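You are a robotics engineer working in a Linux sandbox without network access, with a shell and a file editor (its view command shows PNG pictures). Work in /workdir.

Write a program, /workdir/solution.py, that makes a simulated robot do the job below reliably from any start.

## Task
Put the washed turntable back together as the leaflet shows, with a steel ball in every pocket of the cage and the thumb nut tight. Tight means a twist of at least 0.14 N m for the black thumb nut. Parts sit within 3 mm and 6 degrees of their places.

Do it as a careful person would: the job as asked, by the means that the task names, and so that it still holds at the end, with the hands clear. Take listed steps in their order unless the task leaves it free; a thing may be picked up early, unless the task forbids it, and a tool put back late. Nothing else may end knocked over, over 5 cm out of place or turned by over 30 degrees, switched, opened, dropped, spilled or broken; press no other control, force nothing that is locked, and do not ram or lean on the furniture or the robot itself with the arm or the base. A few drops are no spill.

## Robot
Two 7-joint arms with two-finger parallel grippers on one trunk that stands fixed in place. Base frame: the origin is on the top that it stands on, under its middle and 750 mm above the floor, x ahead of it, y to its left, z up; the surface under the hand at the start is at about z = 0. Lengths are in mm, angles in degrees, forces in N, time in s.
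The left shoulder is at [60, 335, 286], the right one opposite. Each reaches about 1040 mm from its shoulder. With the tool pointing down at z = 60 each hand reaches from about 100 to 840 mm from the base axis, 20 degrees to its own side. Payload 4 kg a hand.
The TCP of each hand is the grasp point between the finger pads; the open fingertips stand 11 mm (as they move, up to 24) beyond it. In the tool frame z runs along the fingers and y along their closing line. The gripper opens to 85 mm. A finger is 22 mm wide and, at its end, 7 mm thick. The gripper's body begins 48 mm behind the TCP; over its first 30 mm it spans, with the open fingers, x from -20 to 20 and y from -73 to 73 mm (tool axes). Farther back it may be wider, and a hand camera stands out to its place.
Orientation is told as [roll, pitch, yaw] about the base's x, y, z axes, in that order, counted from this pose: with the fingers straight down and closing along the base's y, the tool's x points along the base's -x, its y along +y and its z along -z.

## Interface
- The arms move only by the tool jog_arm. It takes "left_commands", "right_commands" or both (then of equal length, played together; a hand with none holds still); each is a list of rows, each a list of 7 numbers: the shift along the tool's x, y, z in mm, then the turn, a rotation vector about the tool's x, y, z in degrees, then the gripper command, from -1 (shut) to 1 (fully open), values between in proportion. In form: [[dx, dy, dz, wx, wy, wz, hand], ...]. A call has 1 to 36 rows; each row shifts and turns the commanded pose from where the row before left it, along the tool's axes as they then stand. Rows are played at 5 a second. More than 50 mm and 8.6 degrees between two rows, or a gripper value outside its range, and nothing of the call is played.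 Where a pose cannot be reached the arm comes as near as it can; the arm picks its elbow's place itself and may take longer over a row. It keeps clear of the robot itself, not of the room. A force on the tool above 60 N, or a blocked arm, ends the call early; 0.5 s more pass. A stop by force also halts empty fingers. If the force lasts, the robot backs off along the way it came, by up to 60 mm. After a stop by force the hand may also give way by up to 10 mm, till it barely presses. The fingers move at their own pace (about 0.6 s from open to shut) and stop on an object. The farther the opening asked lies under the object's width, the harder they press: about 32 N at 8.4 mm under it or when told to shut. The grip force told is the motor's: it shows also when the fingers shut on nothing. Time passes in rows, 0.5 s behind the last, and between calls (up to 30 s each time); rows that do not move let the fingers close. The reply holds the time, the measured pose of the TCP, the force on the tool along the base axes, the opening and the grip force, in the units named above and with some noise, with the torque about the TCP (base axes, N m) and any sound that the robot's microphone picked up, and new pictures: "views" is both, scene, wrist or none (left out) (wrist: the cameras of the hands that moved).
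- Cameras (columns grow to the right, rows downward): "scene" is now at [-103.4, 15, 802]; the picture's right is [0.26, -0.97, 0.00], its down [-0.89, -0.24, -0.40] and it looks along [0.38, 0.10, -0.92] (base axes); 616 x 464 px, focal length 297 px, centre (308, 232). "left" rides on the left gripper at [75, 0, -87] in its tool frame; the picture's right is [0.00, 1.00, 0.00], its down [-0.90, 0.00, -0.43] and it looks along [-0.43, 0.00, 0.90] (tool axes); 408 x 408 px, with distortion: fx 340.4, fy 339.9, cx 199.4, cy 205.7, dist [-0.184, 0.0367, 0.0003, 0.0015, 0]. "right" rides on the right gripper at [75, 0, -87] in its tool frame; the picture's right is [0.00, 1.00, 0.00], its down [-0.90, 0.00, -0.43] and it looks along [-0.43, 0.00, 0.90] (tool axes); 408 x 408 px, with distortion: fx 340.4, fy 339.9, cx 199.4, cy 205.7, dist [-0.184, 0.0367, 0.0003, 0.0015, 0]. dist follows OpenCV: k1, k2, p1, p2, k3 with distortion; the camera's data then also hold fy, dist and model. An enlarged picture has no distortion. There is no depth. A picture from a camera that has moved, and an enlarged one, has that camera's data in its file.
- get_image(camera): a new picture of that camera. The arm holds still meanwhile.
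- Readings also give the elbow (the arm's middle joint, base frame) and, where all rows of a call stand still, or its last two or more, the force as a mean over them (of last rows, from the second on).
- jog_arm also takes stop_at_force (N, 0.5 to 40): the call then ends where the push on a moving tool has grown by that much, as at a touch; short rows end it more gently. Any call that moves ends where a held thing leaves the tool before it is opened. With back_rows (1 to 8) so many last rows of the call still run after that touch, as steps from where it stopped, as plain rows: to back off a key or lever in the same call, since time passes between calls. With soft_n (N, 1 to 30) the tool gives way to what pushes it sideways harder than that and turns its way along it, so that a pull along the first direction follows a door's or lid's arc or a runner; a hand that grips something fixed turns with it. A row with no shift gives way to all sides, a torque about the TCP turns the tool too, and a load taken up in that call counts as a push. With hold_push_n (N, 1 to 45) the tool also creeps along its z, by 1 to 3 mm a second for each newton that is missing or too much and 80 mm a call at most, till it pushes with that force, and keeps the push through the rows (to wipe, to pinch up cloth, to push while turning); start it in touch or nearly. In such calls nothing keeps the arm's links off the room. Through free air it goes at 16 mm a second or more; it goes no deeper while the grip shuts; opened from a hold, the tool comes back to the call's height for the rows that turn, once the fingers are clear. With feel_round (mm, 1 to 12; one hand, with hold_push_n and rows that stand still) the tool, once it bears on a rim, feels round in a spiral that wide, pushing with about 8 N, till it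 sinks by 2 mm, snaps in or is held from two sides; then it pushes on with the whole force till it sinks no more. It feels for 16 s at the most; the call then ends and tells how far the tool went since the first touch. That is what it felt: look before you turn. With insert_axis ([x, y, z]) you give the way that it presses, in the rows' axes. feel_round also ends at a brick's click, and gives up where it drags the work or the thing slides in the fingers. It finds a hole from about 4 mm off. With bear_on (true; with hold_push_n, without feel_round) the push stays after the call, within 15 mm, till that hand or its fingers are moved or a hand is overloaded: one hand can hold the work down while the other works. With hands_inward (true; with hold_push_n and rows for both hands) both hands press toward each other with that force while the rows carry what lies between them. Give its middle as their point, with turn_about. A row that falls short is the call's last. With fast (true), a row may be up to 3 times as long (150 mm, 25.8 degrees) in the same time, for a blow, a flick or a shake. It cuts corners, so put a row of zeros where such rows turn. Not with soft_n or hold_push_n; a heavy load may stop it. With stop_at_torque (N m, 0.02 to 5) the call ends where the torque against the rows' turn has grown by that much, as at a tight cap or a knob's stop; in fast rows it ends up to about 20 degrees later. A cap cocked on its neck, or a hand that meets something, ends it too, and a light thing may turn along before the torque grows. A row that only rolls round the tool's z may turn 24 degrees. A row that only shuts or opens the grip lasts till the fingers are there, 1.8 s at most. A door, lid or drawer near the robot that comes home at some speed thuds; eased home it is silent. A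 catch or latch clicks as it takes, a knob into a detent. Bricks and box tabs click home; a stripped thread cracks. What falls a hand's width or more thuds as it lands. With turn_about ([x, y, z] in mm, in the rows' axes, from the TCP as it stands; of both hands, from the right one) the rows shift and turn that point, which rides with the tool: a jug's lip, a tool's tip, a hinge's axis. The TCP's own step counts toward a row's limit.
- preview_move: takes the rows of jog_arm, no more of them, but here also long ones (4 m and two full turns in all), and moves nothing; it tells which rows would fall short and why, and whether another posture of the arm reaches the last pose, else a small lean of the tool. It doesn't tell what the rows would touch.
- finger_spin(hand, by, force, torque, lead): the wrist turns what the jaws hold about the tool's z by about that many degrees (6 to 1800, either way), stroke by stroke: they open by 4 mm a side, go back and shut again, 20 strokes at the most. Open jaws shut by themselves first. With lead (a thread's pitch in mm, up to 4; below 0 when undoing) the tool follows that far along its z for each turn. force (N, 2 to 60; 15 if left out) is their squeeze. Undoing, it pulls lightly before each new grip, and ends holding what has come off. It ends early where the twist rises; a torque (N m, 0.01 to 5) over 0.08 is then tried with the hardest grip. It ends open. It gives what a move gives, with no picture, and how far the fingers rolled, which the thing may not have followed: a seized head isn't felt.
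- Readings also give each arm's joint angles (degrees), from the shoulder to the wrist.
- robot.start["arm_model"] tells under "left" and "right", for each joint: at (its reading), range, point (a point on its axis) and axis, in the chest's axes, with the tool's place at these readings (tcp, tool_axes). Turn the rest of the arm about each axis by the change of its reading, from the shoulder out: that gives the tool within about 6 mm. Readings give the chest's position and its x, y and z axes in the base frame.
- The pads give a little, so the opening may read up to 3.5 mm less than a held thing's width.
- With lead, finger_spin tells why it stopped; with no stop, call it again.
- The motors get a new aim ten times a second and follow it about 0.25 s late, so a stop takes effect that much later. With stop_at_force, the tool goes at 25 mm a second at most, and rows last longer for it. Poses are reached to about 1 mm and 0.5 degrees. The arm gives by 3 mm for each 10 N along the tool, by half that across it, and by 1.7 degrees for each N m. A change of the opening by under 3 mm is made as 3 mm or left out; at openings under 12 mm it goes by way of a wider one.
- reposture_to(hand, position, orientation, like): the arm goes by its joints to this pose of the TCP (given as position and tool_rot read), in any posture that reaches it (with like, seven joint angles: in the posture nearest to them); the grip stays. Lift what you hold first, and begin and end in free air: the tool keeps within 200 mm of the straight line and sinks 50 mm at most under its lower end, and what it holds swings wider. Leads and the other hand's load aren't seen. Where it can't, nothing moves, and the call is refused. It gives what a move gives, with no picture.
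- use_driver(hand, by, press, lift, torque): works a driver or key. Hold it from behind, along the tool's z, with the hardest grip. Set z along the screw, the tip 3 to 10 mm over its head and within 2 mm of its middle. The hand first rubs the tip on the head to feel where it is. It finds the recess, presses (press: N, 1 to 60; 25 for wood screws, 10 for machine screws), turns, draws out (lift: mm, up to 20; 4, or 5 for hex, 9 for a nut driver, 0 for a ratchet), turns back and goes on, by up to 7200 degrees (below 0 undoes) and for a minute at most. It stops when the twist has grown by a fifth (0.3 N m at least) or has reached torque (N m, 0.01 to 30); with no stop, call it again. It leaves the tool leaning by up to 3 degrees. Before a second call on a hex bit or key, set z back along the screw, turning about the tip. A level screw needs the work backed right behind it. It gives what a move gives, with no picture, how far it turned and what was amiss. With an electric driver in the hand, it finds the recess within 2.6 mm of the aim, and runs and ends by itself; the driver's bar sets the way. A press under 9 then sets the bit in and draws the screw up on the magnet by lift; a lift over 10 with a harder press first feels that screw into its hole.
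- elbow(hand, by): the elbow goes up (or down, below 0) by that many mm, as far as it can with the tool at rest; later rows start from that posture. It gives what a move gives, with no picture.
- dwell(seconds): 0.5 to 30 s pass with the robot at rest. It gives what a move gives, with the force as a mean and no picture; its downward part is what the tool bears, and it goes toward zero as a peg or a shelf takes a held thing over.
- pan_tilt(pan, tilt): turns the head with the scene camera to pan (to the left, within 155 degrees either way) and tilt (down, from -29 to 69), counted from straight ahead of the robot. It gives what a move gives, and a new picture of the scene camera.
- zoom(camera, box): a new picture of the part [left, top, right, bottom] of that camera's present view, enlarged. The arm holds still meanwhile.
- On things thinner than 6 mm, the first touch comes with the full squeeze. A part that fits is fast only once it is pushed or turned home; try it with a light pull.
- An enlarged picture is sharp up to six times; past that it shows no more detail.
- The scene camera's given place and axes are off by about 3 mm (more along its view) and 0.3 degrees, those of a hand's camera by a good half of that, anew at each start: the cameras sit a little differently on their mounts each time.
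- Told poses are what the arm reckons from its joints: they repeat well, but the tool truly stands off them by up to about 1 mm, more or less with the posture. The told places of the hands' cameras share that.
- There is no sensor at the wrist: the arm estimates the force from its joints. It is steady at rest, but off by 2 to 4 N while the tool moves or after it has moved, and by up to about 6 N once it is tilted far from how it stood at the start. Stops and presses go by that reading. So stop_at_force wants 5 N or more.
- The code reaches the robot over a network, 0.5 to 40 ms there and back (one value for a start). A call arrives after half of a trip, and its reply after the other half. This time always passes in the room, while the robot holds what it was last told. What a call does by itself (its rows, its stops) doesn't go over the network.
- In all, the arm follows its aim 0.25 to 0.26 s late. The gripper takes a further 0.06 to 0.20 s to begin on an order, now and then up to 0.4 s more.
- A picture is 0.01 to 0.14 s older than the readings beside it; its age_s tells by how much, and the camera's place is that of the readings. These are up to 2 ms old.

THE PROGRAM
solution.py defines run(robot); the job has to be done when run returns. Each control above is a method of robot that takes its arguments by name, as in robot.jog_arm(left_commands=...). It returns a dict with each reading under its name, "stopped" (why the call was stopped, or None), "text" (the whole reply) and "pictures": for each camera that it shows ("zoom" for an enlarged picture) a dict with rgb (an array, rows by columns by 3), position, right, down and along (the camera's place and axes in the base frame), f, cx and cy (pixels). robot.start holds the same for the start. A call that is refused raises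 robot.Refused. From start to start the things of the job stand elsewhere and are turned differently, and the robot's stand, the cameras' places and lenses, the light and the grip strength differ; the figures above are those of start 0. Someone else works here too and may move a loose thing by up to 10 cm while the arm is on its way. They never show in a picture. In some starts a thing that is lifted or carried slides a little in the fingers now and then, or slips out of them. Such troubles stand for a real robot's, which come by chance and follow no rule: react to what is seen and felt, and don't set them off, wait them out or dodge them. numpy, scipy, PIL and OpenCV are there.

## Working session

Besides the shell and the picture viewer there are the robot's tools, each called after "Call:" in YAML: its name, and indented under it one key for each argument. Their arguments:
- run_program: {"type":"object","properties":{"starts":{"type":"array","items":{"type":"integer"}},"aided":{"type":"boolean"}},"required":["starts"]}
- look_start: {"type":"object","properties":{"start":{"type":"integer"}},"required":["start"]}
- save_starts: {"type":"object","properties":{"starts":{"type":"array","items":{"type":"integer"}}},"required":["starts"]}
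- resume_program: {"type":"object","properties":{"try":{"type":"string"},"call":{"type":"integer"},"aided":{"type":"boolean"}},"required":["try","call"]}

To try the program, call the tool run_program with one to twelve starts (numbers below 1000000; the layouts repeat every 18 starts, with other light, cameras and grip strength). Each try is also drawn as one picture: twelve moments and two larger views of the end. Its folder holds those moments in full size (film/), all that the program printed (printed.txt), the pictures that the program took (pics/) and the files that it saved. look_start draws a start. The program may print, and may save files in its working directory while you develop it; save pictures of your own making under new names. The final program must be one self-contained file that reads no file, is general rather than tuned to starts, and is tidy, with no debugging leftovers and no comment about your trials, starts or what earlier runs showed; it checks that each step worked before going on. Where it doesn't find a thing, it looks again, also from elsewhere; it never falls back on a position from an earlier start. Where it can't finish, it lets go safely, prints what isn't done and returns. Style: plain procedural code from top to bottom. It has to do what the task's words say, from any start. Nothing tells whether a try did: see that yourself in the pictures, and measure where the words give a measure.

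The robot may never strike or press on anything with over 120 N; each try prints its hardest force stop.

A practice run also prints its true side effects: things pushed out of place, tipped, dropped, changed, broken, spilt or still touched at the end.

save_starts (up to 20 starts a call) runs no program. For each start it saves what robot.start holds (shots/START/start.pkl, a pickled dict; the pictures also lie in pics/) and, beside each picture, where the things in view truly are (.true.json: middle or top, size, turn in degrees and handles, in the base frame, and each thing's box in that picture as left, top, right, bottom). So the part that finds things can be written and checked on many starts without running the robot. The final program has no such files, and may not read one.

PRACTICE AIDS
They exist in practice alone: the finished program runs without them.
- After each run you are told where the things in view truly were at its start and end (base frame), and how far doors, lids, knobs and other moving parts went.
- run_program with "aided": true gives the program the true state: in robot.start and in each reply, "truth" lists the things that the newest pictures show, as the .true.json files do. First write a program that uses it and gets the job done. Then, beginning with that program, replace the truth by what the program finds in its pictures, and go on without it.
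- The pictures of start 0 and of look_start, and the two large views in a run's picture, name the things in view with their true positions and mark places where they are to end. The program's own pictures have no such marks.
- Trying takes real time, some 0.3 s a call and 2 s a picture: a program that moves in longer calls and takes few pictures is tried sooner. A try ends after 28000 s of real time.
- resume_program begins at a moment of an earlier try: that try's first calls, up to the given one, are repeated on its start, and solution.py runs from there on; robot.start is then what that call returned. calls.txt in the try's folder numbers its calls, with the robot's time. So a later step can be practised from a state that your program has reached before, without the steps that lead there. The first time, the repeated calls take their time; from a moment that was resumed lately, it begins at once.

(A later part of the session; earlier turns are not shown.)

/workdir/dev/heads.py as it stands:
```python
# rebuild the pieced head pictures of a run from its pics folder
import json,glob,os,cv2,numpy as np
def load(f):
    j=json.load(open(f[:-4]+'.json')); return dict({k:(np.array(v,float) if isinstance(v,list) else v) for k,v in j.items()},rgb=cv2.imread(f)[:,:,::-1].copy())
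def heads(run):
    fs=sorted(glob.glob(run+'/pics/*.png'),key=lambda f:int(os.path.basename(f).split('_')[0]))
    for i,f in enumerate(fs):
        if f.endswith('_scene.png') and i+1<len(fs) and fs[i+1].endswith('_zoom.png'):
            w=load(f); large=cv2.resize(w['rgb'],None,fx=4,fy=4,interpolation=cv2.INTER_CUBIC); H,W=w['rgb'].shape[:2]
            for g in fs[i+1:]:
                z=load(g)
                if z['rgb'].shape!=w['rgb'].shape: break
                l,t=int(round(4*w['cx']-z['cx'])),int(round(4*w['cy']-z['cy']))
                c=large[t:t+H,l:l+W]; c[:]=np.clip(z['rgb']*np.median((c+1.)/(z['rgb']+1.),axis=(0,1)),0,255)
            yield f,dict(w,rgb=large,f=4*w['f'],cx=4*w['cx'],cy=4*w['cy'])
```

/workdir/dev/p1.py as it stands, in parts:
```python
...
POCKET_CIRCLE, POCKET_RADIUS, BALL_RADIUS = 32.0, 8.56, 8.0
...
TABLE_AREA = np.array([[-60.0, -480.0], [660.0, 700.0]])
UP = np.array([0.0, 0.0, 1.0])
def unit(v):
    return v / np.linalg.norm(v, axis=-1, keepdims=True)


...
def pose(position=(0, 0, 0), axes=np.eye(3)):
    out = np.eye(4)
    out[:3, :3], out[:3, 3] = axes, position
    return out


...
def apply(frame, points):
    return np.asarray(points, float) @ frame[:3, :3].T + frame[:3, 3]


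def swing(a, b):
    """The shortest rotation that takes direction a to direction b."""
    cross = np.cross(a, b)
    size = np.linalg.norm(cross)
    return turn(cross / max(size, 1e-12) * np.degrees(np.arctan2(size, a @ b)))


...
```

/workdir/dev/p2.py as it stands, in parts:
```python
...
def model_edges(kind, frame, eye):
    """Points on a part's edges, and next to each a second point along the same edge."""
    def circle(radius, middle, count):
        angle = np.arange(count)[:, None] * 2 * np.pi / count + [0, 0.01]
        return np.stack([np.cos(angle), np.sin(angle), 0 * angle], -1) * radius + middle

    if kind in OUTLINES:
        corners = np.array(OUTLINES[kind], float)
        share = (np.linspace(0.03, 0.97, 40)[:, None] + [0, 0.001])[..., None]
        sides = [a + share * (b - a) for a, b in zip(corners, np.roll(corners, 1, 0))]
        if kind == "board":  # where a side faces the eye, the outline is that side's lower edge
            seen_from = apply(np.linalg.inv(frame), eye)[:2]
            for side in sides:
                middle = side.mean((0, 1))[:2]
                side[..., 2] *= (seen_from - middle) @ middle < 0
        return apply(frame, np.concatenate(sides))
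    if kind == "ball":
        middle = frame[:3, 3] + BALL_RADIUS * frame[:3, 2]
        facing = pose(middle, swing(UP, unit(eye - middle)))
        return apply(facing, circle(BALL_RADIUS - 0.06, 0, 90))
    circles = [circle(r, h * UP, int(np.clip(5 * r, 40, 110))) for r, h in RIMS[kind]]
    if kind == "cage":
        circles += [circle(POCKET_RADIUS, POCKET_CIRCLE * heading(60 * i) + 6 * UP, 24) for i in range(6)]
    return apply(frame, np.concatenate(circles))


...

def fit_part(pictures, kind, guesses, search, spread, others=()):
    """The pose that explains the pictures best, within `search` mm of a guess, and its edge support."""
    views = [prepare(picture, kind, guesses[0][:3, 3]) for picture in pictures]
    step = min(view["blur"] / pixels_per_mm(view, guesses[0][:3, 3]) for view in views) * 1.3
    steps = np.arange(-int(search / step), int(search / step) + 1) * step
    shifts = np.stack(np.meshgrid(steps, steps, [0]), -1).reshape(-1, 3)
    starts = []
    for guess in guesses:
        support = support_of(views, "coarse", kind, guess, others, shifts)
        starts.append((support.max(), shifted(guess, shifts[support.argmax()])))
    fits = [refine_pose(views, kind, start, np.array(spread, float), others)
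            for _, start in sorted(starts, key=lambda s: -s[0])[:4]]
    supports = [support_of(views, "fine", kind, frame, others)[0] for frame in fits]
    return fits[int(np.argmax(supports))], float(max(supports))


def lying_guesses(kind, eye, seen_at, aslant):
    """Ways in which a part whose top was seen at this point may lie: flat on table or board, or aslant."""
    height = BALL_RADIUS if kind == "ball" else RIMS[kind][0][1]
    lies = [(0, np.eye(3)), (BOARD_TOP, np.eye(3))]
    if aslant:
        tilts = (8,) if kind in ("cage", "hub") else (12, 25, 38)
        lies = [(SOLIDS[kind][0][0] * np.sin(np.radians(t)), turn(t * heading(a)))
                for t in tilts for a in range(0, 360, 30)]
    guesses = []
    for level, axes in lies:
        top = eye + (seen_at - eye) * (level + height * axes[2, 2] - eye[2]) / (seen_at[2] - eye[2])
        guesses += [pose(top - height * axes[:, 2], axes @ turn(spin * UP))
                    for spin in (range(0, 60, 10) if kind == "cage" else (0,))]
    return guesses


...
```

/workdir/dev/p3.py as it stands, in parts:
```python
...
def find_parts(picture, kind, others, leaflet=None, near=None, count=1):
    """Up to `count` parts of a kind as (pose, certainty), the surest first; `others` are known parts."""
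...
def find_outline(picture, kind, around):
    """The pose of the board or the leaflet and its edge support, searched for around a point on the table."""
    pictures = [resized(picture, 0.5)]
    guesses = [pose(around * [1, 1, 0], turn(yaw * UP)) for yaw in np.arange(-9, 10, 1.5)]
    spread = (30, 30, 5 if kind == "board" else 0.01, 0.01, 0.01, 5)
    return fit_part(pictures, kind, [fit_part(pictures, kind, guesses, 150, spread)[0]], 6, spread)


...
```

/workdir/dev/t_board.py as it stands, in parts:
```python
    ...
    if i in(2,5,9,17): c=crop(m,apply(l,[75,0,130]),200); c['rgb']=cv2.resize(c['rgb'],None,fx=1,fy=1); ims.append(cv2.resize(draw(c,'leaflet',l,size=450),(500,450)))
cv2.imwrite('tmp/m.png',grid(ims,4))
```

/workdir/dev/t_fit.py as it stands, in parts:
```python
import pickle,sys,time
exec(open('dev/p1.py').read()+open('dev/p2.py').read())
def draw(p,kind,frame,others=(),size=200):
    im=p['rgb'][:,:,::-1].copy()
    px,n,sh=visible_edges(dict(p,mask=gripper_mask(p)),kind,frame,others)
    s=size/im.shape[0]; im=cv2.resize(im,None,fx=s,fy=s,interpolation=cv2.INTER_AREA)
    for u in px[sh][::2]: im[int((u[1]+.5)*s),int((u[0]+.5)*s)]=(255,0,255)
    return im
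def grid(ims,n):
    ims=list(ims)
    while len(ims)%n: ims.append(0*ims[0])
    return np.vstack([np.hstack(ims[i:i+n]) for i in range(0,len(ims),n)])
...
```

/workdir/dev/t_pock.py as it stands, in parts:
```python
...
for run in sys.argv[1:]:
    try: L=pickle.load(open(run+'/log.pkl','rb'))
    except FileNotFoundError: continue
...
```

```bash
cd /workdir && grep -n "" runs/021_start3/trace.txt | awk -F: '/pick\(.nut/{p=1} p' | cut -d: -f2- | grep -v -E "settle|measure_in_hand [a-z]" | cut -c1-220 | head -52
```

```text
[367 365s] pick CHECKPOINT 367 pick('nut',)
[368 365s] choose left [355.4 143.3 137.5] [ 0.7 -0.7  0.  40. ]
[372 369s]   fit measure_foot foot [355.7 143.5  10.2] t0.0 s0.98 moved [ 0.6 -0.6  0.2]
[377 372s]     jog_arm STOP stopped in row 5 (left hand): FORCE []
[377 373s] feel_to left 5.9 err [ 0.2 -0.2  5.9] left [356.3, 142.6, 123.2] [0.0, -1.1, 39.7] F[0.6, 0.1, 1.2] T[0.45, 0.07, -0.27] gap 28.8/21.7 J[-106, -34, -117, 119, -39, 50, 151]
[378 373s]     jog_arm STOP the left tool went since the first touch: [-0.5, 0.8, -4.8] stopped in row 2 (left hand): it sank and bears again, or is held from two sides; the commanded pose is now the measured one []
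[379 382s] feel_to left 0.8 err [0.  0.  0.8] left [355.6, 143.2, 118.1] [0.6, -0.7, 39.8] F[-0.2, -0.5, 3.8] T[0.45, 0.1, -0.31] gap 28.8/22.0 J[-107, -35, -118, 119, -39, 51, 152]
[382 384s] choose left [355.7 143.5 160. ] [ 0.  0.  0. 30.]
[385 386s]   fit measure_foot foot [355.7 143.5  10.2] t0.0 s0.97 moved [0.  0.  0.2]
[386 386s]   fit height_on_spindle nut [355.3 143.9  93.2] t0.6 s0.92 moved [-0.5  0.4  8.6]
[386 386s] inspect 10 fitted CHECKPOINT 386 inspect
[387 386s] choose left [355.7 143.5 160. ] [ 0.  0.  0. 30.]
[392 390s]   fit measure_foot foot [355.5 142.7  10. ] t0.0 s0.97 moved [-0.3 -0.8 -0. ]
[396 394s] feel_to left -0.3 err [ 0.   0.4 -0.2] left [355.5, 143.1, 119.0] [0.4, -0.1, 80.0] F[-0.5, -0.3, 1.3] T[0.14, -0.27, -0.14] gap 41.2/0.0 J[-103, -40, -108, 118, -46, 57, 120]
[396 394s] over_nut ok
[397 394s]     finger_spin STOP fingers rolled: 800.0 strokes: 5 []
[398 454s]     finger_spin STOP fingers rolled: 840.0 strokes: 7 []
[399 544s]     finger_spin STOP fingers rolled: 41.0 strokes: 1 stopped: the grip shut on nothing []
[402 564s] choose left [355.5 142.7 160. ] [ 0.  0.  0. 90.]
[405 566s]   fit measure_foot foot [355.4 143.2  10.1] t0.0 s0.97 moved [-0.   0.5  0.1]
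[406 566s]   fit height_on_spindle nut [355.2 143.1  87.1] t0.8 s0.85 moved [-0.2 -0.2  2.5]
[406 566s] inspect 10 fitted CHECKPOINT 406 inspect
[409 568s]   fit measure_foot foot [355.4 143.5  10.2] t0.0 s0.96 moved [-0.   0.3  0.2]
[411 571s] feel_to left -1.1 err [ 0.9 -0.7 -1.1] left [356.3, 142.8, 112.1] [0.0, -0.1, 80.0] F[-0.4, 1.1, 0.7] T[0.0, -0.17, -0.31] gap 41.6/0.1 J[-108, -36, -117, 119, -42, 51, 115]
[411 571s] over_nut ok
[412 571s]     finger_spin STOP fingers rolled: -180.0 strokes: 2 []
[414 585s] tighten SETBACK the nut has not run down its thread
[416 586s]     reposture_to STOP  []
[429 599s] survey foot [355.4 143.5  10. ] plate[464.6 497.9  10. ] t0.0 CHECKPOINT 429 survey
[432 606s]   fit height_on_spindle plate [355.5 143.5  59.7] t0.1 s-0.01 moved [ 0.1 -0.   1.7]
[432 606s] inspect 10 fitted CHECKPOINT 432 inspect
[433 606s] choose left [355.4 143.5 160. ] [  0.   0.   0. 210.]
[438 614s]   fit measure_foot foot [354.9 143.7  10.1] t0.0 s0.97 moved [-0.5  0.2  0.1]
[443 619s] feel_to left 0.7 err [-0.8  0.9  0.7] left [354.1, 144.6, 113.9] [-0.2, 0.4, 79.8] F[0.4, 0.9, 2.5] T[0.1, -0.02, -0.16] gap 41.2/0.0 J[1, 29, -42, 120, 29, 41, 39]
[443 619s] over_nut ok
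[444 619s]     finger_spin STOP fingers rolled: 636.0 strokes: 6 stopped: the twist at the wrist rose to the torque asked for []
[447 676s] choose left [354.9 143.7 160. ] [ 0.  0.  0. 30.]
[450 678s]   fit measure_foot foot [355.2 143.5  10.1] t0.0 s0.97 moved [ 0.3 -0.2  0.1]
[451 678s]   fit height_on_spindle nut [354.9 143.8  85.3] t0.5 s0.95 moved [-0.3  0.3  0.7]
[451 678s] inspect 10 fitted CHECKPOINT 451 inspect
[454 681s]   fit measure_foot foot [354.6 143.6   9.9] t0.0 s0.97 moved [-0.6  0.  -0.1]
[458 685s] feel_to left -0.0 err [-0.4  0.1 -0. ] left [354.2, 143.7, 111.4] [-0.1, 0.0, 79.7] F[-0.1, 0.1, 1.7] T[0.05, 0.05, -0.16] gap 41.6/0.1 J[5, 28, -37, 120, 26, 40, 42]
[458 685s] over_nut ok
[467 695s] twist_of_roll -0.28
[477 706s] twist_of_roll -0.10
[479 709s] tighten CHECKPOINT 479 tighten()
[482 714s] choose right [431.4 426.7  60.6] [ 67.1 -31.3   0.  -25. ]
[485 721s]   fit pick_plate plate [463.5 496.5  10. ] t0.3 s0.99 moved [-1.  -1.4 -0. ]
[486 726s] feel_to left -1.3 err [ 1.1  0.5 -1.2] right [408.2, 376.0, 59.3] [74.1, -0.2, -25.0] F[0.1, 0.5, 1.2] T[-0.04, 0.09, 0.2] gap 36.4/0.0 J[33, 84, -52, 92, 2, -54, 145]
[491 733s] feel_to left -0.3 err [ 0.7 -0.  -0.7] right [431.0, 425.3, 59.8] [73.8, 0.0, -25.1] F[0.7, 0.9, 0.9] T[-0.16, -0.02, 0.13] gap 36.4/0.2 J[37, 86, -53, 80, 0, -45, 146]
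[493 734s]     jog_arm STOP the right forearm leant on something, up to 59 N hardest press of base, trunk or arm so far: 55 N stops so far: 1 stopped in row 9 (right hand): the arm was blocked; the commanded pose is now 
[493 737s] move SETBACK the right arm was stopped: stopped in row 9 (right hand): the arm was blocked; the commanded pose is now the measured one
```

```bash
cd /workdir && ls shots 2>/dev/null | head -3; python3 - <<'EOF'
import pickle,glob,numpy as np
from scipy.spatial.transform import Rotation as R
np.set_printoptions(precision=0,suppress=True,linewidth=200)
f=glob.glob('shots/*/start.pkl'); print(f[:1])
if f:
    st=pickle.load(open(f[0],'rb')); m=st['arm_model']; print(m['right'] if isinstance(m['right'],dict) and 0 else {k:(v if k!='joints' else v) for k,v in m['right'].items()} if isinstance(m['right'],dict) else m['right']); print([k for k in st])
EOF
grep -h "check_grip right" runs/021_start*/trace.txt | sed -E 's/F\[.*gap/gap/' | awk 'NR%4==1' | cut -c1-170; grep -E "\[49[0-9] " runs/021_start3/trace.txt | tail -7 | cut -c1-230
```

```text
0
1
10
['shots/3/start.pkl']
{'at': [-22.64, 32.91, -60.93, 85.38, 28.97, 78.58, 140.08], 'range': [[-175.0, 175.0], [-126.0, 126.0], [-175.0, 175.0], [2.0, 145.0], [-175.0, 175.0], [-117.0, 117.0], [-175.0, 175.0]], 'point': [[60.0, -330.0, -128.3], [57.9, -335.0, 0.0], [161.0, -384.9, 176.6], [263.4, -424.2, 356.3], [416.8, -288.1, 318.6], [496.2, -221.1, 297.8], [496.4, -220.7, 130.4]], 'axis': [[0.0, 0.0, 1.0], [0.385, 0.9229, 0.0], [-0.5015, 0.2092, -0.8395], [-0.4902, 0.7309, 0.4749], [-0.751, -0.6307, 0.1956], [-0.6431, 0.7658, 0.0], [-0.0019, -0.0016, 1.0]], 'slides': [False, False, False, False, False, False, False], 'tcp': [496.7, -220.5, -11.7], 'tool_axes': [[-1.0, -0.0018, -0.0019], [-0.0018,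 1.0, 0.0016], [0.0019, 0.0016, -1.0]]}
['stopped', 'text', 't', 'left_position', 'left_tool_rot', 'left_wrist_force', 'left_ft_torque', 'left_finger_gap', 'left_grip_force', 'left_joint angles', 'left_elbow', 'right_position', 'right_tool_rot', 'right_wrist_force', 'right_ft_torque', 'right_finger_gap', 'right_grip_force', 'right_joint angles', 'right_elbow', 'chest position', 'chest axes', 'head pan, tilt', 'pictures', 'arm_model']
[413 571s] check_grip right [408.1, 429.4, 94.6] [88.4, 0.3, -24.7] gap 9.9/26.1 J[86, 81, 37, 84, -12, -63, 58]
[486 620s] check_grip right [335.1, 335.6, 94.9] [88.2, 0.2, -25.1] gap 10.0/31.7 J[94, 78, 34, 107, -16, -80, 58]
[493 737s] check_grip right [421.3, 431.2, 100.1] [85.7, 0.0, -24.0] gap 10.0/26.5 J[36, 89, -55, 81, 16, -54, 140]
[540 801s] check_grip right [370.4, 64.8, 154.9] [90.4, -1.4, 10.2] gap 10.0/26.7 J[-8, 71, -30, 115, 97, -62, 91]
[465 662s] check_grip right [370.3, 60.7, 153.7] [90.5, -1.1, 10.0] gap 10.0/39.9 J[-18, 78, -43, 115, 104, -48, 88]
[441 600s] check_grip right [366.3, 61.3, 154.7] [90.6, -1.2, 10.0] gap 9.9/27.2 J[14, 65, 0, 117, 87, -91, 93]
[473 660s] check_grip right [368.2, 66.3, 155.1] [90.4, -1.2, 10.3] gap 10.1/36.6 J[16, 64, 2, 116, 86, -92, 92]
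[423 576s] check_grip right [362.7, 69.7, 154.4] [91.1, -1.2, 10.1] gap 9.9/25.5 J[17, 65, 3, 117, 84, -94, 93]
[464 626s] check_grip right [369.3, -36.6, 154.4] [90.8, -1.4, 9.7] gap 9.9/41.8 J[-2, 65, 0, 119, 102, -90, 95]
[493 734s]     jog_arm STOP the right forearm leant on something, up to 59 N hardest press of base, trunk or arm so far: 55 N stops so far: 1 stopped in row 9 (right hand): the arm was blocked; the commanded pose is now the measur
[493 737s] move SETBACK the right arm was stopped: stopped in row 9 (right hand): the arm was blocked; the commanded pose is now the measured one
[493 737s] pick_plate SETBACK the right arm was stopped: stopped in row 9 (right hand): the arm was blocked; the commanded pose is now the measured one
[493 737s] check_grip right [421.3, 431.2, 100.1] [85.7, 0.0, -24.0] F[0.4, 0.1, -2.0] T[-0.36, 0.28, 0.08] gap 10.0/26.5 J[36, 89, -55, 81, 16, -54, 140]
[496 738s]     jog_arm STOP hardest press of base, trunk or arm so far: 55 N stops so far: 1 stopped in row 11 (right hand): FORCE []
[496 741s] feel_to left 24.8 err [ 0.8  1.2 24.9] right [431.1, 426.5, 85.4] [75.1, -0.1, -24.8] F[0.7, 2.3, 1.3] T[-0.14, 0.01, -0.11] gap 10.0/26.6 J[37, 83, -52, 81, 0, -46, 144]
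[498 745s] put_back ok
```

```bash
cd /workdir && cat > dev/fk.py <<'EOF'
import pickle,numpy as np
from scipy.spatial.transform import Rotation as R
np.set_printoptions(precision=0,suppress=True,linewidth=200)
M=pickle.load(open('/workdir/shots/3/start.pkl','rb'))['arm_model']
def fk(hand,q):
    m=M[hand]; P=np.array(m['point']+[m['tcp']],float); A=np.array(m['axis'],float)
    for i in range(7):
        r=R.from_rotvec(A[i]/np.linalg.norm(A[i])*(q[i]-m['at'][i]),degrees=True).as_matrix()
        P[i+1:]=(P[i+1:]-P[i])@r.T+P[i]; A[i+1:]=A[i+1:]@r.T
    return P+[0,0,286]
if __name__=='__main__':
    for q in ([37,86,-53,80,0,-45,146],[36,89,-55,81,16,-54,140],[86,81,37,84,-12,-63,58],[94,78,34,107,-16,-80,58],[75,68,18,99,2,-60,72],[-8,71,-30,115,97,-62,91],[-18,78,-43,115,104,-48,88],[14,65,0,117,87,-91,93],[0,72,2,114,101,-92,98]):
        P=fk('right',q); print(q,'elbow',P[3],'j5',P[4],'wrist',P[5],'j7',P[6],'tcp',P[7])
EOF
python3 dev/fk.py; grep -E "right \[" runs/021_start3/trace.txt | tail -22 | grep -o -E "^\[[0-9]+|J\[.*\]" | tr '\n' ' '; grep -n -E "^(41[4-9]|48[0-6]) " runs/021_start3/calls.txt | cut -d: -f2 | tr '\n' ';'
```

```text
[37, 86, -53, 80, 0, -45, 146] elbow [400. -84. 320.] j5 [334.  77. 205.] wrist [302. 157. 144.] j7 [368. 303.  96.] tcp [425. 427.  55.]
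[36, 89, -55, 81, 16, -54, 140] elbow [405. -89. 299.] j5 [332.  70. 186.] wrist [295. 150. 127.] j7 [362. 303. 116.] tcp [419. 433. 106.]
[86, 81, 37, 84, -12, -63, 58] elbow [ 96.  85. 348.] j5 [218. 124. 184.] wrist [283. 144. 102.] j7 [355. 295.  97.] tcp [416. 423.  93.]
[94, 78, 34, 107, -16, -80, 58] elbow [ 38.  82. 370.] j5 [145.  65. 192.] wrist [203.  56. 103.] j7 [271. 209.  98.] tcp [329. 338.  93.]
[75, 68, 18, 99, 2, -60, 72] elbow [167.  46. 442.] j5 [234.  74. 246.] wrist [270.  86. 148.] j7 [338. 233. 102.] tcp [396. 356.  63.]
[-8, 71, -30, 115, 97, -62, 91] elbow [ 452. -391.  426.] j5 [ 435. -288.  246.] wrist [ 427. -239.  152.] j7 [396. -74. 154.] tcp [371.  66. 154.]
[-18, 78, -43, 115, 104, -48, 88] elbow [ 448. -464.  378.] j5 [ 434. -319.  229.] wrist [ 426. -247.  150.] j7 [399. -82. 152.] tcp [377.  58. 153.]
[14, 65, 0, 117, 87, -91, 93] elbow [ 431. -243.  464.] j5 [ 423. -239.  255.] wrist [ 419. -240.  150.] j7 [387. -75. 152.] tcp [360.  64. 154.]
[0, 72, 2, 114, 101, -92, 98] elbow [ 460. -335.  416.] j5 [ 439. -336.  208.] wrist [ 427. -339.  103.] j7 [ 398. -174.  107.] tcp [373. -35. 110.]
[316 [321 [322 [329 [332 J[33, 32, -11, 133, 21, 17, 73] [336 [342 J[51, 46, -15, 78, 15, 58, 70] [345 [482 [486 J[33, 84, -52, 92, 2, -54, 145] [491 J[37, 86, -53, 80, 0, -45, 146] [493 J[36, 89, -55, 81, 16, -54, 140] [496 J[37, 83, -52, 81, 0, -46, 144] [519 [523 J[44, 76, -37, 99, -5, -65, 128] [525 J[46, 77, -37, 87, -7, -55, 130] [527 J[45, 82, -37, 86, 6, -70, 125] [528 [533 J[-21, 75, -21, 110, 115, -70, 86] [535 J[-8, 70, -31, 116, 96, -61, 90] [540 J[-8, 71, -30, 115, 97, -62, 91] [544 J[-8, 78, -28, 112, 99, -62, 94] 414 584.6 s jog_arm;415 586.4 s jog_arm;416 598.1 s reposture_to;417 599.1 s pan_tilt;418 599.2 s zoom;419 599.2 s zoom;480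 709.2 s preview_move;481 713.8 s jog_arm;482 713.9 s preview_move;483 713.9 s preview_move;484 721.3 s jog_arm;485 721.3 s zoom;486 726.5 s jog_arm;
```

```bash
cd /workdir && f(){ awk -v a=$2 -v b=$3 '{n=substr($1,2)+0} n>=a && n<=b' runs/$1/trace.txt | grep -v -E "settle|  fit measure_in" | awk '{k=$0; sub(/^\[[0-9]+ [0-9]+s\] */,"",k); sub(/row [0-9]+/,"",k); if(k~/^preview/){k=substr(k,1,32); if(k==p){c++; next}} if(c) print "   (+" c " like it)"; c=0; p=k; print}' | cut -c1-${4:-200}; }; declare -f f > dev/f.sh; f 021_start2 205 262 330; echo; f 021_start4 44 80 260
```

```text
[205 190s]   fit measure_foot foot [392.9 165.9  10. ] t0.0 s0.99 moved [-0.2 -0.2  0. ]
[206 190s]   fit measure_cage cage [393.9 166.2  36.5] t0.1 s0.89 moved [1.  0.3 0.5]
[206 190s] inspect 5 fitted CHECKPOINT 206 inspect
[207 190s] choose right [148.3  66.9  36.3] [  0.   0.   0. -45.]
[208 190s] choose right [190.7 109.3 146.3] [  0.   0.   0. -45.]
[214 197s] look_closely SETBACK the ball is not where it was
[214 197s] pick SETBACK the ball is not where it was
[229 203s] survey foot [392.9 165.9  10. ] plate[367.  406.6  10. ] t0.0 hub[413.4 -33.6  10. ] t0.0 nut[157.6 -42.    2.6] t9.5 collar[ 256.2 -130.3   10. ] t0.0 ball[ 504.5 -149.4   10. ] t0.0 ball[148.3  66.8   0. ] t0.0 CHECKPOINT 229 survey
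[230 203s] choose left [415.4 204.9 175. ] [ 0.  0.  0. 60.]
[233 212s]   fit measure_foot foot [393.2 167.2  10.1] t0.0 s0.99 moved [0.3 1.3 0.1]
[234 212s]   fit measure_cage cage [393.6 167.1  35.8] t0.3 s0.91 moved [ 0.4 -0.1 -0.2]
[234 212s] inspect 5 fitted CHECKPOINT 234 inspect
[237 217s] choose right [ 504.5 -149.4   36.3] [  0.   0.   0. -45.]
[238 217s] choose right [ 546.9 -107.   146.3] [  0.   0.   0. -45.]
[244 224s] look_closely ball [ 505.8 -153.7    0.1] t0.0 moved [ 1.3 -4.3 -9.9]
[244 224s] choose SETBACK no hand can get there
[244 224s] pick SETBACK no hand can get there
[259 233s] survey foot [393.2 167.2  10. ] plate[366.9 406.6  10. ] t0.0 hub[413.4 -33.6  10. ] t0.0 nut[157.5 -42.    2.5] t9.3 collar[ 256.2 -130.3   10. ] t0.0 ball[ 504.5 -149.3   10. ] t0.0 ball[148.3  66.8   0. ] t0.0 CHECKPOINT 259 survey
[260 233s] choose left [415.7 206.2 175. ] [ 0.  0.  0. 60.]

[48 59s] look_closely cage [180.7 286.6   7.9] t9.5 moved [ 2.4  1.6 -0.5]
[49 59s] choose right [180.  286.5  41.4] [   0.2    2.5    0.  -180. ]
[51 64s] feel_to left 0.3 err [-0.2 -0.   0.3] right [179.8, 286.5, 41.7] [-0.3, -2.5, -179.9] F[0.4, -0.1, 0.8] T[-0.04, 0.1, -0.08] gap 35.1/0.0 J[78, 58, 0, 62, -3, 60, -76]
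[54 68s] check_grip SETBACK the cage is not in the fingers
[54 68s] pick SETBACK the cage is not in the fingers
[66 76s] survey foot [355.3 143.9  10. ] plate[367.2 457.   10. ] t0.0 hub[443.6 -50.5  10. ] t0.0 cage[178.5 288.6   6. ] t9.9 nut[ 186.2 -152.4    2.9] t11.9 collar[206.6 -14.7   1.9] t20.6 ball[ 334.9 -156.9   10. ] t0.0 ball[ 266.5 -197.    10. ] t0.0 ball
[67 76s] choose left [377.8 182.9 175. ] [ 0.  0.  0. 60.]
[70 86s]   fit measure_foot foot [355.5 143.9  10. ] t0.0 s0.99 moved [ 0.2 -0.   0. ]
[71 86s]   fit measure_cage cage [355.  143.1  35.7] t0.3 s0.51 moved [-0.5 -0.8 -0.3]
[71 86s] inspect 0 fitted CHECKPOINT 71 inspect
[74 91s] choose right [178.5 288.6  41.4] [   0.    0.    0. -210.]
[75 91s] choose right [148.5 236.7 151.4] [   0.    0.    0. -210.]
```

```bash
cd /workdir && . dev/f.sh; f 021_start6 178 204 260; echo; f 021_start8 108 135 260
```

```text
[179 186s]     reposture_to STOP  []
[180 193s] choose right [337.7 -97.4  36.3] [  0.   0.   0. -45.]
[181 193s] choose right [380.2 -55.  146.3] [  0.   0.   0. -45.]
[187 199s] look_closely ball [ 342.  -100.9    0.1] t0.0 moved [ 4.2 -3.5 -9.9]
[187 199s] choose SETBACK no hand can get there
[187 199s] pick SETBACK no hand can get there
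[199 209s] survey foot [354.9 143.6  10. ] plate[402.1 518.4  10. ] t0.0 hub[379.9 -13.1  10. ] t0.0 nut[171.5  29.    0. ] t0.0 collar[ 196.2 -127.2   10. ] t0.0 ball[337.8 -97.4  10. ] t0.0 ball[ 273.4 -130.4   10. ] t0.0 ball[ 566.4 -115.4    0. ] t0.0 CHEC
[200 209s] choose left [377.4 182.6 175. ] [ 0.  0.  0. 60.]
[203 218s]   fit measure_foot foot [355.2 144.2  10.1] t0.0 s0.99 moved [0.3 0.6 0.1]
[204 218s]   fit measure_cage cage [355.2 143.7  36.4] t0.2 s0.94 moved [ 0.  -0.6  0.4]
[204 218s] inspect 4 fitted CHECKPOINT 204 inspect

[108 115s]   fit measure_foot foot [355.2  43.7   9.9] t0.0 s0.98 moved [-0.3 -0.1 -0.1]
[109 115s]   fit measure_cage cage [355.   43.8  36.3] t0.5 s0.89 moved [-0.2  0.1  0.3]
[109 115s] inspect 2 fitted CHECKPOINT 109 inspect
[110 115s] choose right [ 338.1 -177.6   36.3] [  0.   0.   0. -45.]
[111 115s] choose right [ 380.5 -135.2  146.3] [  0.   0.   0. -45.]
[117 120s] look_closely ball [ 340.6 -180.7    0. ] t0.0 moved [  2.5  -3.1 -10. ]
[117 120s] choose SETBACK no hand can get there
[117 120s] pick SETBACK no hand can get there
[119 127s]     reposture_to STOP  []
[129 133s] survey foot [355.2  43.7  10. ] plate[410.  430.8  10. ] t0.0 hub[ 156.7 -104.3    3.7] t7.4 nut[ 402.5 -245.7   10. ] t0.0 collar[ 249.8 -262.2   10. ] t0.0 ball[248.9 193.   10. ] t0.0 ball[ 338.  -177.6   10. ] t0.0 ball[206.8  71.6  10. ] t0.0 b
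[130 133s] choose right [394.1  21.2 175. ] [  0.   0.   0. -30.]
[133 142s]   fit measure_foot foot [355.4  43.7  10.1] t0.0 s0.99 moved [0.2 0.1 0.1]
[134 142s]   fit measure_cage cage [355.3  43.8  36.1] t0.5 s0.91 moved [-0.1  0.1  0.1]
[134 142s] inspect 2 fitted CHECKPOINT 134 inspect
[135 142s] choose right [248.9 193.   36.3] [  0.   0.   0. -45.]
```

```bash
cd /workdir && cat > dev/t_log.py <<'EOF'
# t_log.py size cols run:call...   draws the last logged fit of those calls ('<' after a call: the picture before it)
import sys,pickle,re; sys.path.insert(0,'dev')
from t_fit import *
def logged(run,n,back=0):
    L=pickle.load(open('runs/'+run+'/log.pkl','rb')); i=max(i for i,l in enumerate(L) if l[0]<=n)-back
    n,who,p,parts,held=L[i]; return n,who,dict(p,rgb=cv2.imdecode(p['rgb'],1)),parts,held
if __name__=='__main__':
    size,cols=int(sys.argv[1]),int(sys.argv[2]); ims=[]
    for a in sys.argv[3:]:
        run,n=a.split(':'); n,who,p,parts,held=logged(run,int(n.strip('-')),n.count('-')); im=cv2.resize(p['rgb'][:,:,::-1],(size,size),interpolation=cv2.INTER_AREA)
        if who!='look_closely' or p['rgb'].shape[0]==408:
          for k,f in p.get('fits',[])[-1:]: im=draw(p,k,f,p.get('others',()),size=size)
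        cv2.putText(im,f'{run[4:]} {n} {who}',(2,12),0,.4,(255,0,255),1); ims.append(im)
    cv2.imwrite('tmp/m.png',grid(ims,cols))
EOF
python3 dev/t_log.py 300 4 021_start6:187- 021_start6:187 021_start8:117- 021_start8:117 021_start2:214 021_start4:48- 021_start4:48 021_start4:71
```

```text
(no output)
```

View /workdir/tmp/m.png

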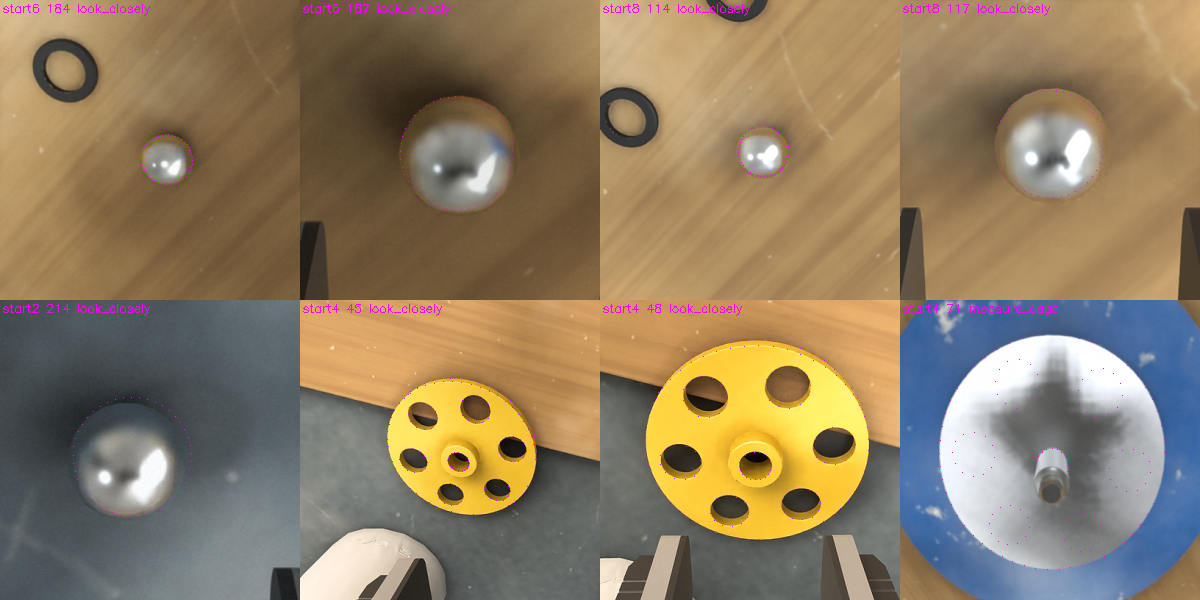

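```bash
cd /workdir && cat > dev/t_pairs.py <<'EOF'
# refit all logged pairs of close looks at balls
import sys,pickle,glob; sys.path.insert(0,'dev')
import numpy as np,cv2
src=open('dev/p1.py').read()+open('dev/p2.py').read()
OLD='        return apply(facing, circle(BALL_RADIUS - 0.06, 0, 90))'
def variant(n,low):
    g={}; exec(src if not n else src.replace(OLD,f'''        horizon = middle + BALL_RADIUS * unit(facing[:3, 2] + unit(circle(1, {low} * UP, {n})))
        return np.concatenate([apply(facing, circle(BALL_RADIUS - 0.06, 0, 90)), horizon])'''),g); return g
V=[variant(0,0),variant(60,0),variant(60,-.1),variant(60,-.2),variant(120,-.1)]
res=[]
for run in sys.argv[1:]:
    try: L=pickle.load(open(run+'/log.pkl','rb'))
    except FileNotFoundError: continue
    for a,b in zip(L,L[1:]):
        if a[1]==b[1]=='look_closely' and b[2].get('fits',[('',)])[-1][0]=='ball' and b[0]-a[0]<6:
            ps=[dict(x[2],rgb=cv2.imdecode(x[2]['rgb'],1)) for x in (a,b)]; f=b[2]['fits'][-1][1]; row=[]
            for g in V:
                eye=ps[0]['position']; gs=g['lying_guesses']('ball',eye,g['top_of']('ball',f),False)
                r=[g['fit_part'](ps,'ball',[x],4,(20,20,.3,.1,.1,.01)) for x in gs]
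                c=r[1][0][:3,3]; on=196<c[0]<516 and c[1]>(-356 if run.endswith(('t0','t8')) else -256)
                row.append([r[on*1][1],r[1-on][1],*r[on*1][0][:2,3]])
            res.append(row)
res=np.array(res); print(len(res))
np.set_printoptions(precision=2,suppress=True,linewidth=200)
for i in range(len(V)):
    d=res[:,i,0]-res[:,i,1]; print(i,'support',np.percentile(res[:,i,0],[0,5,25,50]),'margin',np.percentile(d,[0,5,25,50]),'shift',np.percentile(np.linalg.norm(res[:,i,2:]-res[:,0,2:],axis=1),[50,90,100]))
EOF
timeout 550 python3 dev/t_pairs.py runs/021_start*
```

```text
52
0 support [0.48 0.6  0.72 0.76] margin [-0.22 -0.    0.09  0.17] shift [0. 0. 0.]
1 support [0.44 0.7  0.75 0.78] margin [-0.26  0.06  0.18  0.22] shift [0.04 0.58 2.69]
2 support [0.44 0.7  0.77 0.8 ] margin [-0.27  0.07  0.15  0.23] shift [0.03 0.17 3.27]
3 support [0.46 0.71 0.76 0.8 ] margin [-0.24  0.07  0.16  0.23] shift [0.05 0.33 3.17]
4 support [0.44 0.76 0.8  0.83] margin [-0.24  0.09  0.16  0.25] shift [0.06 0.37 2.72]
```

```bash
cd /workdir && python3 - <<'EOF'
s=open('dev/t_pairs.py').read()
s=s.replace("V=[variant(0,0),variant(60,0),variant(60,-.1),variant(60,-.2),variant(120,-.1)]","V=[variant(0,0),variant(90,-.1)]")
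s=s.replace("            res.append(row)","            res.append(row)\n            if row[1][0]<.72 or row[1][0]-row[1][1]<.08: print(run[5:],b[0],np.round(row,2).tolist(),np.round(f[:3,3],1))")
exec(s)
EOF
```

```text
0Traceback (most recent call last):
  File "<stdin>", line 4, in <module>
  File "<string>", line 27, in <module>
IndexError: too many indices for array: array is 1-dimensional, but 3 were indexed
```

```bash
cd /workdir && python3 - runs/021_start* <<'EOF'
s=open('dev/t_pairs.py').read()
s=s.replace("V=[variant(0,0),variant(60,0),variant(60,-.1),variant(60,-.2),variant(120,-.1)]","V=[variant(0,0),variant(90,-.1)]")
s=s.replace("            res.append(row)","            res.append(row)\n            if row[1][0]<.72 or row[1][0]-row[1][1]<.08: print(run[5:],b[0],np.round(row,2).tolist(),np.round(f[:3,3],1))")
exec(s)
EOF
```

```text
021_start2 214 [[0.54, 0.49, 148.27, 69.42], [0.72, 0.41, 148.27, 68.32]] [148.3  69.4  -0. ]
021_start6 187 [[0.66, 0.7, 338.9, -97.26], [0.78, 0.71, 338.89, -97.25]] [ 3.420e+02 -1.009e+02  1.000e-01]
021_start7 237 [[0.48, 0.7, 186.06, 320.09], [0.44, 0.69, 185.98, 322.79]] [190.9 323.7  10. ]
52
0 support [0.48 0.6  0.72 0.76] margin [-0.22 -0.    0.09  0.17] shift [0. 0. 0.]
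1 support [0.44 0.76 0.79 0.82] margin [-0.24  0.09  0.16  0.24] shift [0.04 0.31 2.71]
```

```bash
cd /workdir && python3 - <<'EOF'
s=open('dev/p2.py').read()
old=s[s.index('    if kind == "ball":\n        middle = frame'):s.index('    circles = [circle(r, h * UP')]
new='''    if kind == "ball":  # its outline, and the horizon that it mirrors
        middle = frame[:3, 3] + BALL_RADIUS * frame[:3, 2]
        facing = pose(middle, swing(UP, unit(eye - middle)))
        horizon = middle + BALL_RADIUS * unit(facing[:3, 2] + unit(circle(1, -0.1 * UP, 90)))
        return np.concatenate([apply(facing, circle(BALL_RADIUS - 0.06, 0, 90)), horizon])
'''
open('dev/p2.py','w').write(s.replace(old,new))
EOF
cat > dev/t_head.py <<'EOF'
# certainty of true and false candidates in the first head picture of each run (truth: data/s<layout>.pkl; balls by later picks)
import sys,pickle,re; sys.path.insert(0,'dev')
from heads import *
exec(''.join(open(f'dev/p{i}.py').read() for i in (1,2,3)))
LEAST_CERTAINTY={k:0 for k in LEAST_CERTAINTY}; kinds=sys.argv[1].split(',')
for run in sys.argv[2:]:
    f,p=next(heads(run)); b,_=find_outline(p,'board',np.r_[TABLE_AREA.mean(0),0]); p['position']=p['position']-b[2,3]*UP
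    l,_=find_outline(p,'leaflet',apply(b,[200,0,0])); parts=[]; out=[]
    for k in ('foot','plate','hub','cage','nut','collar','ball'):
        n=6 if k=='ball' else 1; r=find_parts(p,k,parts,None if k=='foot' else l,count=n+(k in kinds)); parts+=[(k,f) for f,_ in r[:n]]
        if k in kinds: out.append(f"{k} {r[n-1][1]:.2f}/{r[n][1] if len(r)>n else 0:.2f}")
    print(run[5:],' '.join(out),flush=True)
EOF
timeout 560 python3 dev/t_head.py ball,nut,collar runs/021_start* runs/019_start0
```

```text
021_start1 nut 0.90/0.63 collar 0.98/0.55 ball 0.72/0.41
021_start2 nut 0.76/0.56 collar 0.92/0.55 ball 0.69/0.40
021_start3 nut 0.92/0.55 collar 0.92/0.61 ball 0.69/0.39
021_start4 nut 0.76/0.57 collar 0.95/0.58 ball 0.54/0.33
021_start5 nut 0.85/0.55 collar 0.92/0.60 ball 0.73/0.36
021_start6 nut 0.81/0.53 collar 0.90/0.54 ball 0.65/0.45
021_start7 nut 0.94/0.55 collar 0.92/0.52 ball 0.64/0.33
021_start8 nut 0.93/0.56 collar 0.84/0.54 ball 0.71/0.40
019_start0 nut 0.94/0.70 collar 0.95/0.62 ball 0.73/0.38
```

```bash
cd /workdir && cat dev/t_hand.py | head -24
```

```text
import sys,pickle,time; sys.path.insert(0,'dev')
from t_fit import *
import lib0
exec(open('dev/p3.py').read())
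FOUND=0.2
R={}
for i in range(18):
    d=pickle.load(open(f'data/s{i}.pkl','rb'))
    for t,h,q,z,ps in d['looks']:
        k=t['name'].split()[-1]; c=np.array(t['centre'])
        if np.hypot(*(ps[0]-c)[:2])>20: continue
        for tag,p in(('z',z),('full',q)):
            p=dict(p,tool=pose(*ps),gap=85.)
            F=find_parts(p,k,[],None,near=c,count=3)
            good=[s for f,s in F if np.hypot(*(f[:2,3]-c[:2]))<12]
            same=[np.array(u['centre']) for u in d['truth'] if u['name']==t['name']]
            bad=[s for f,s in F if min(np.hypot(*(f[:2,3]-u[:2])) for u in same)>=12 and np.hypot(*(f[:2,3]-c[:2]))<40]
            R.setdefault((k,tag),[]).append((max(good+[0]),max(bad+[0])))
for k,v in R.items():
    v=np.array(v); print(k,len(v),'true',np.round(np.sort(v[:,0])[:6],2),'false',np.round(np.sort(v[:,1])[::-1][:4],2))
```

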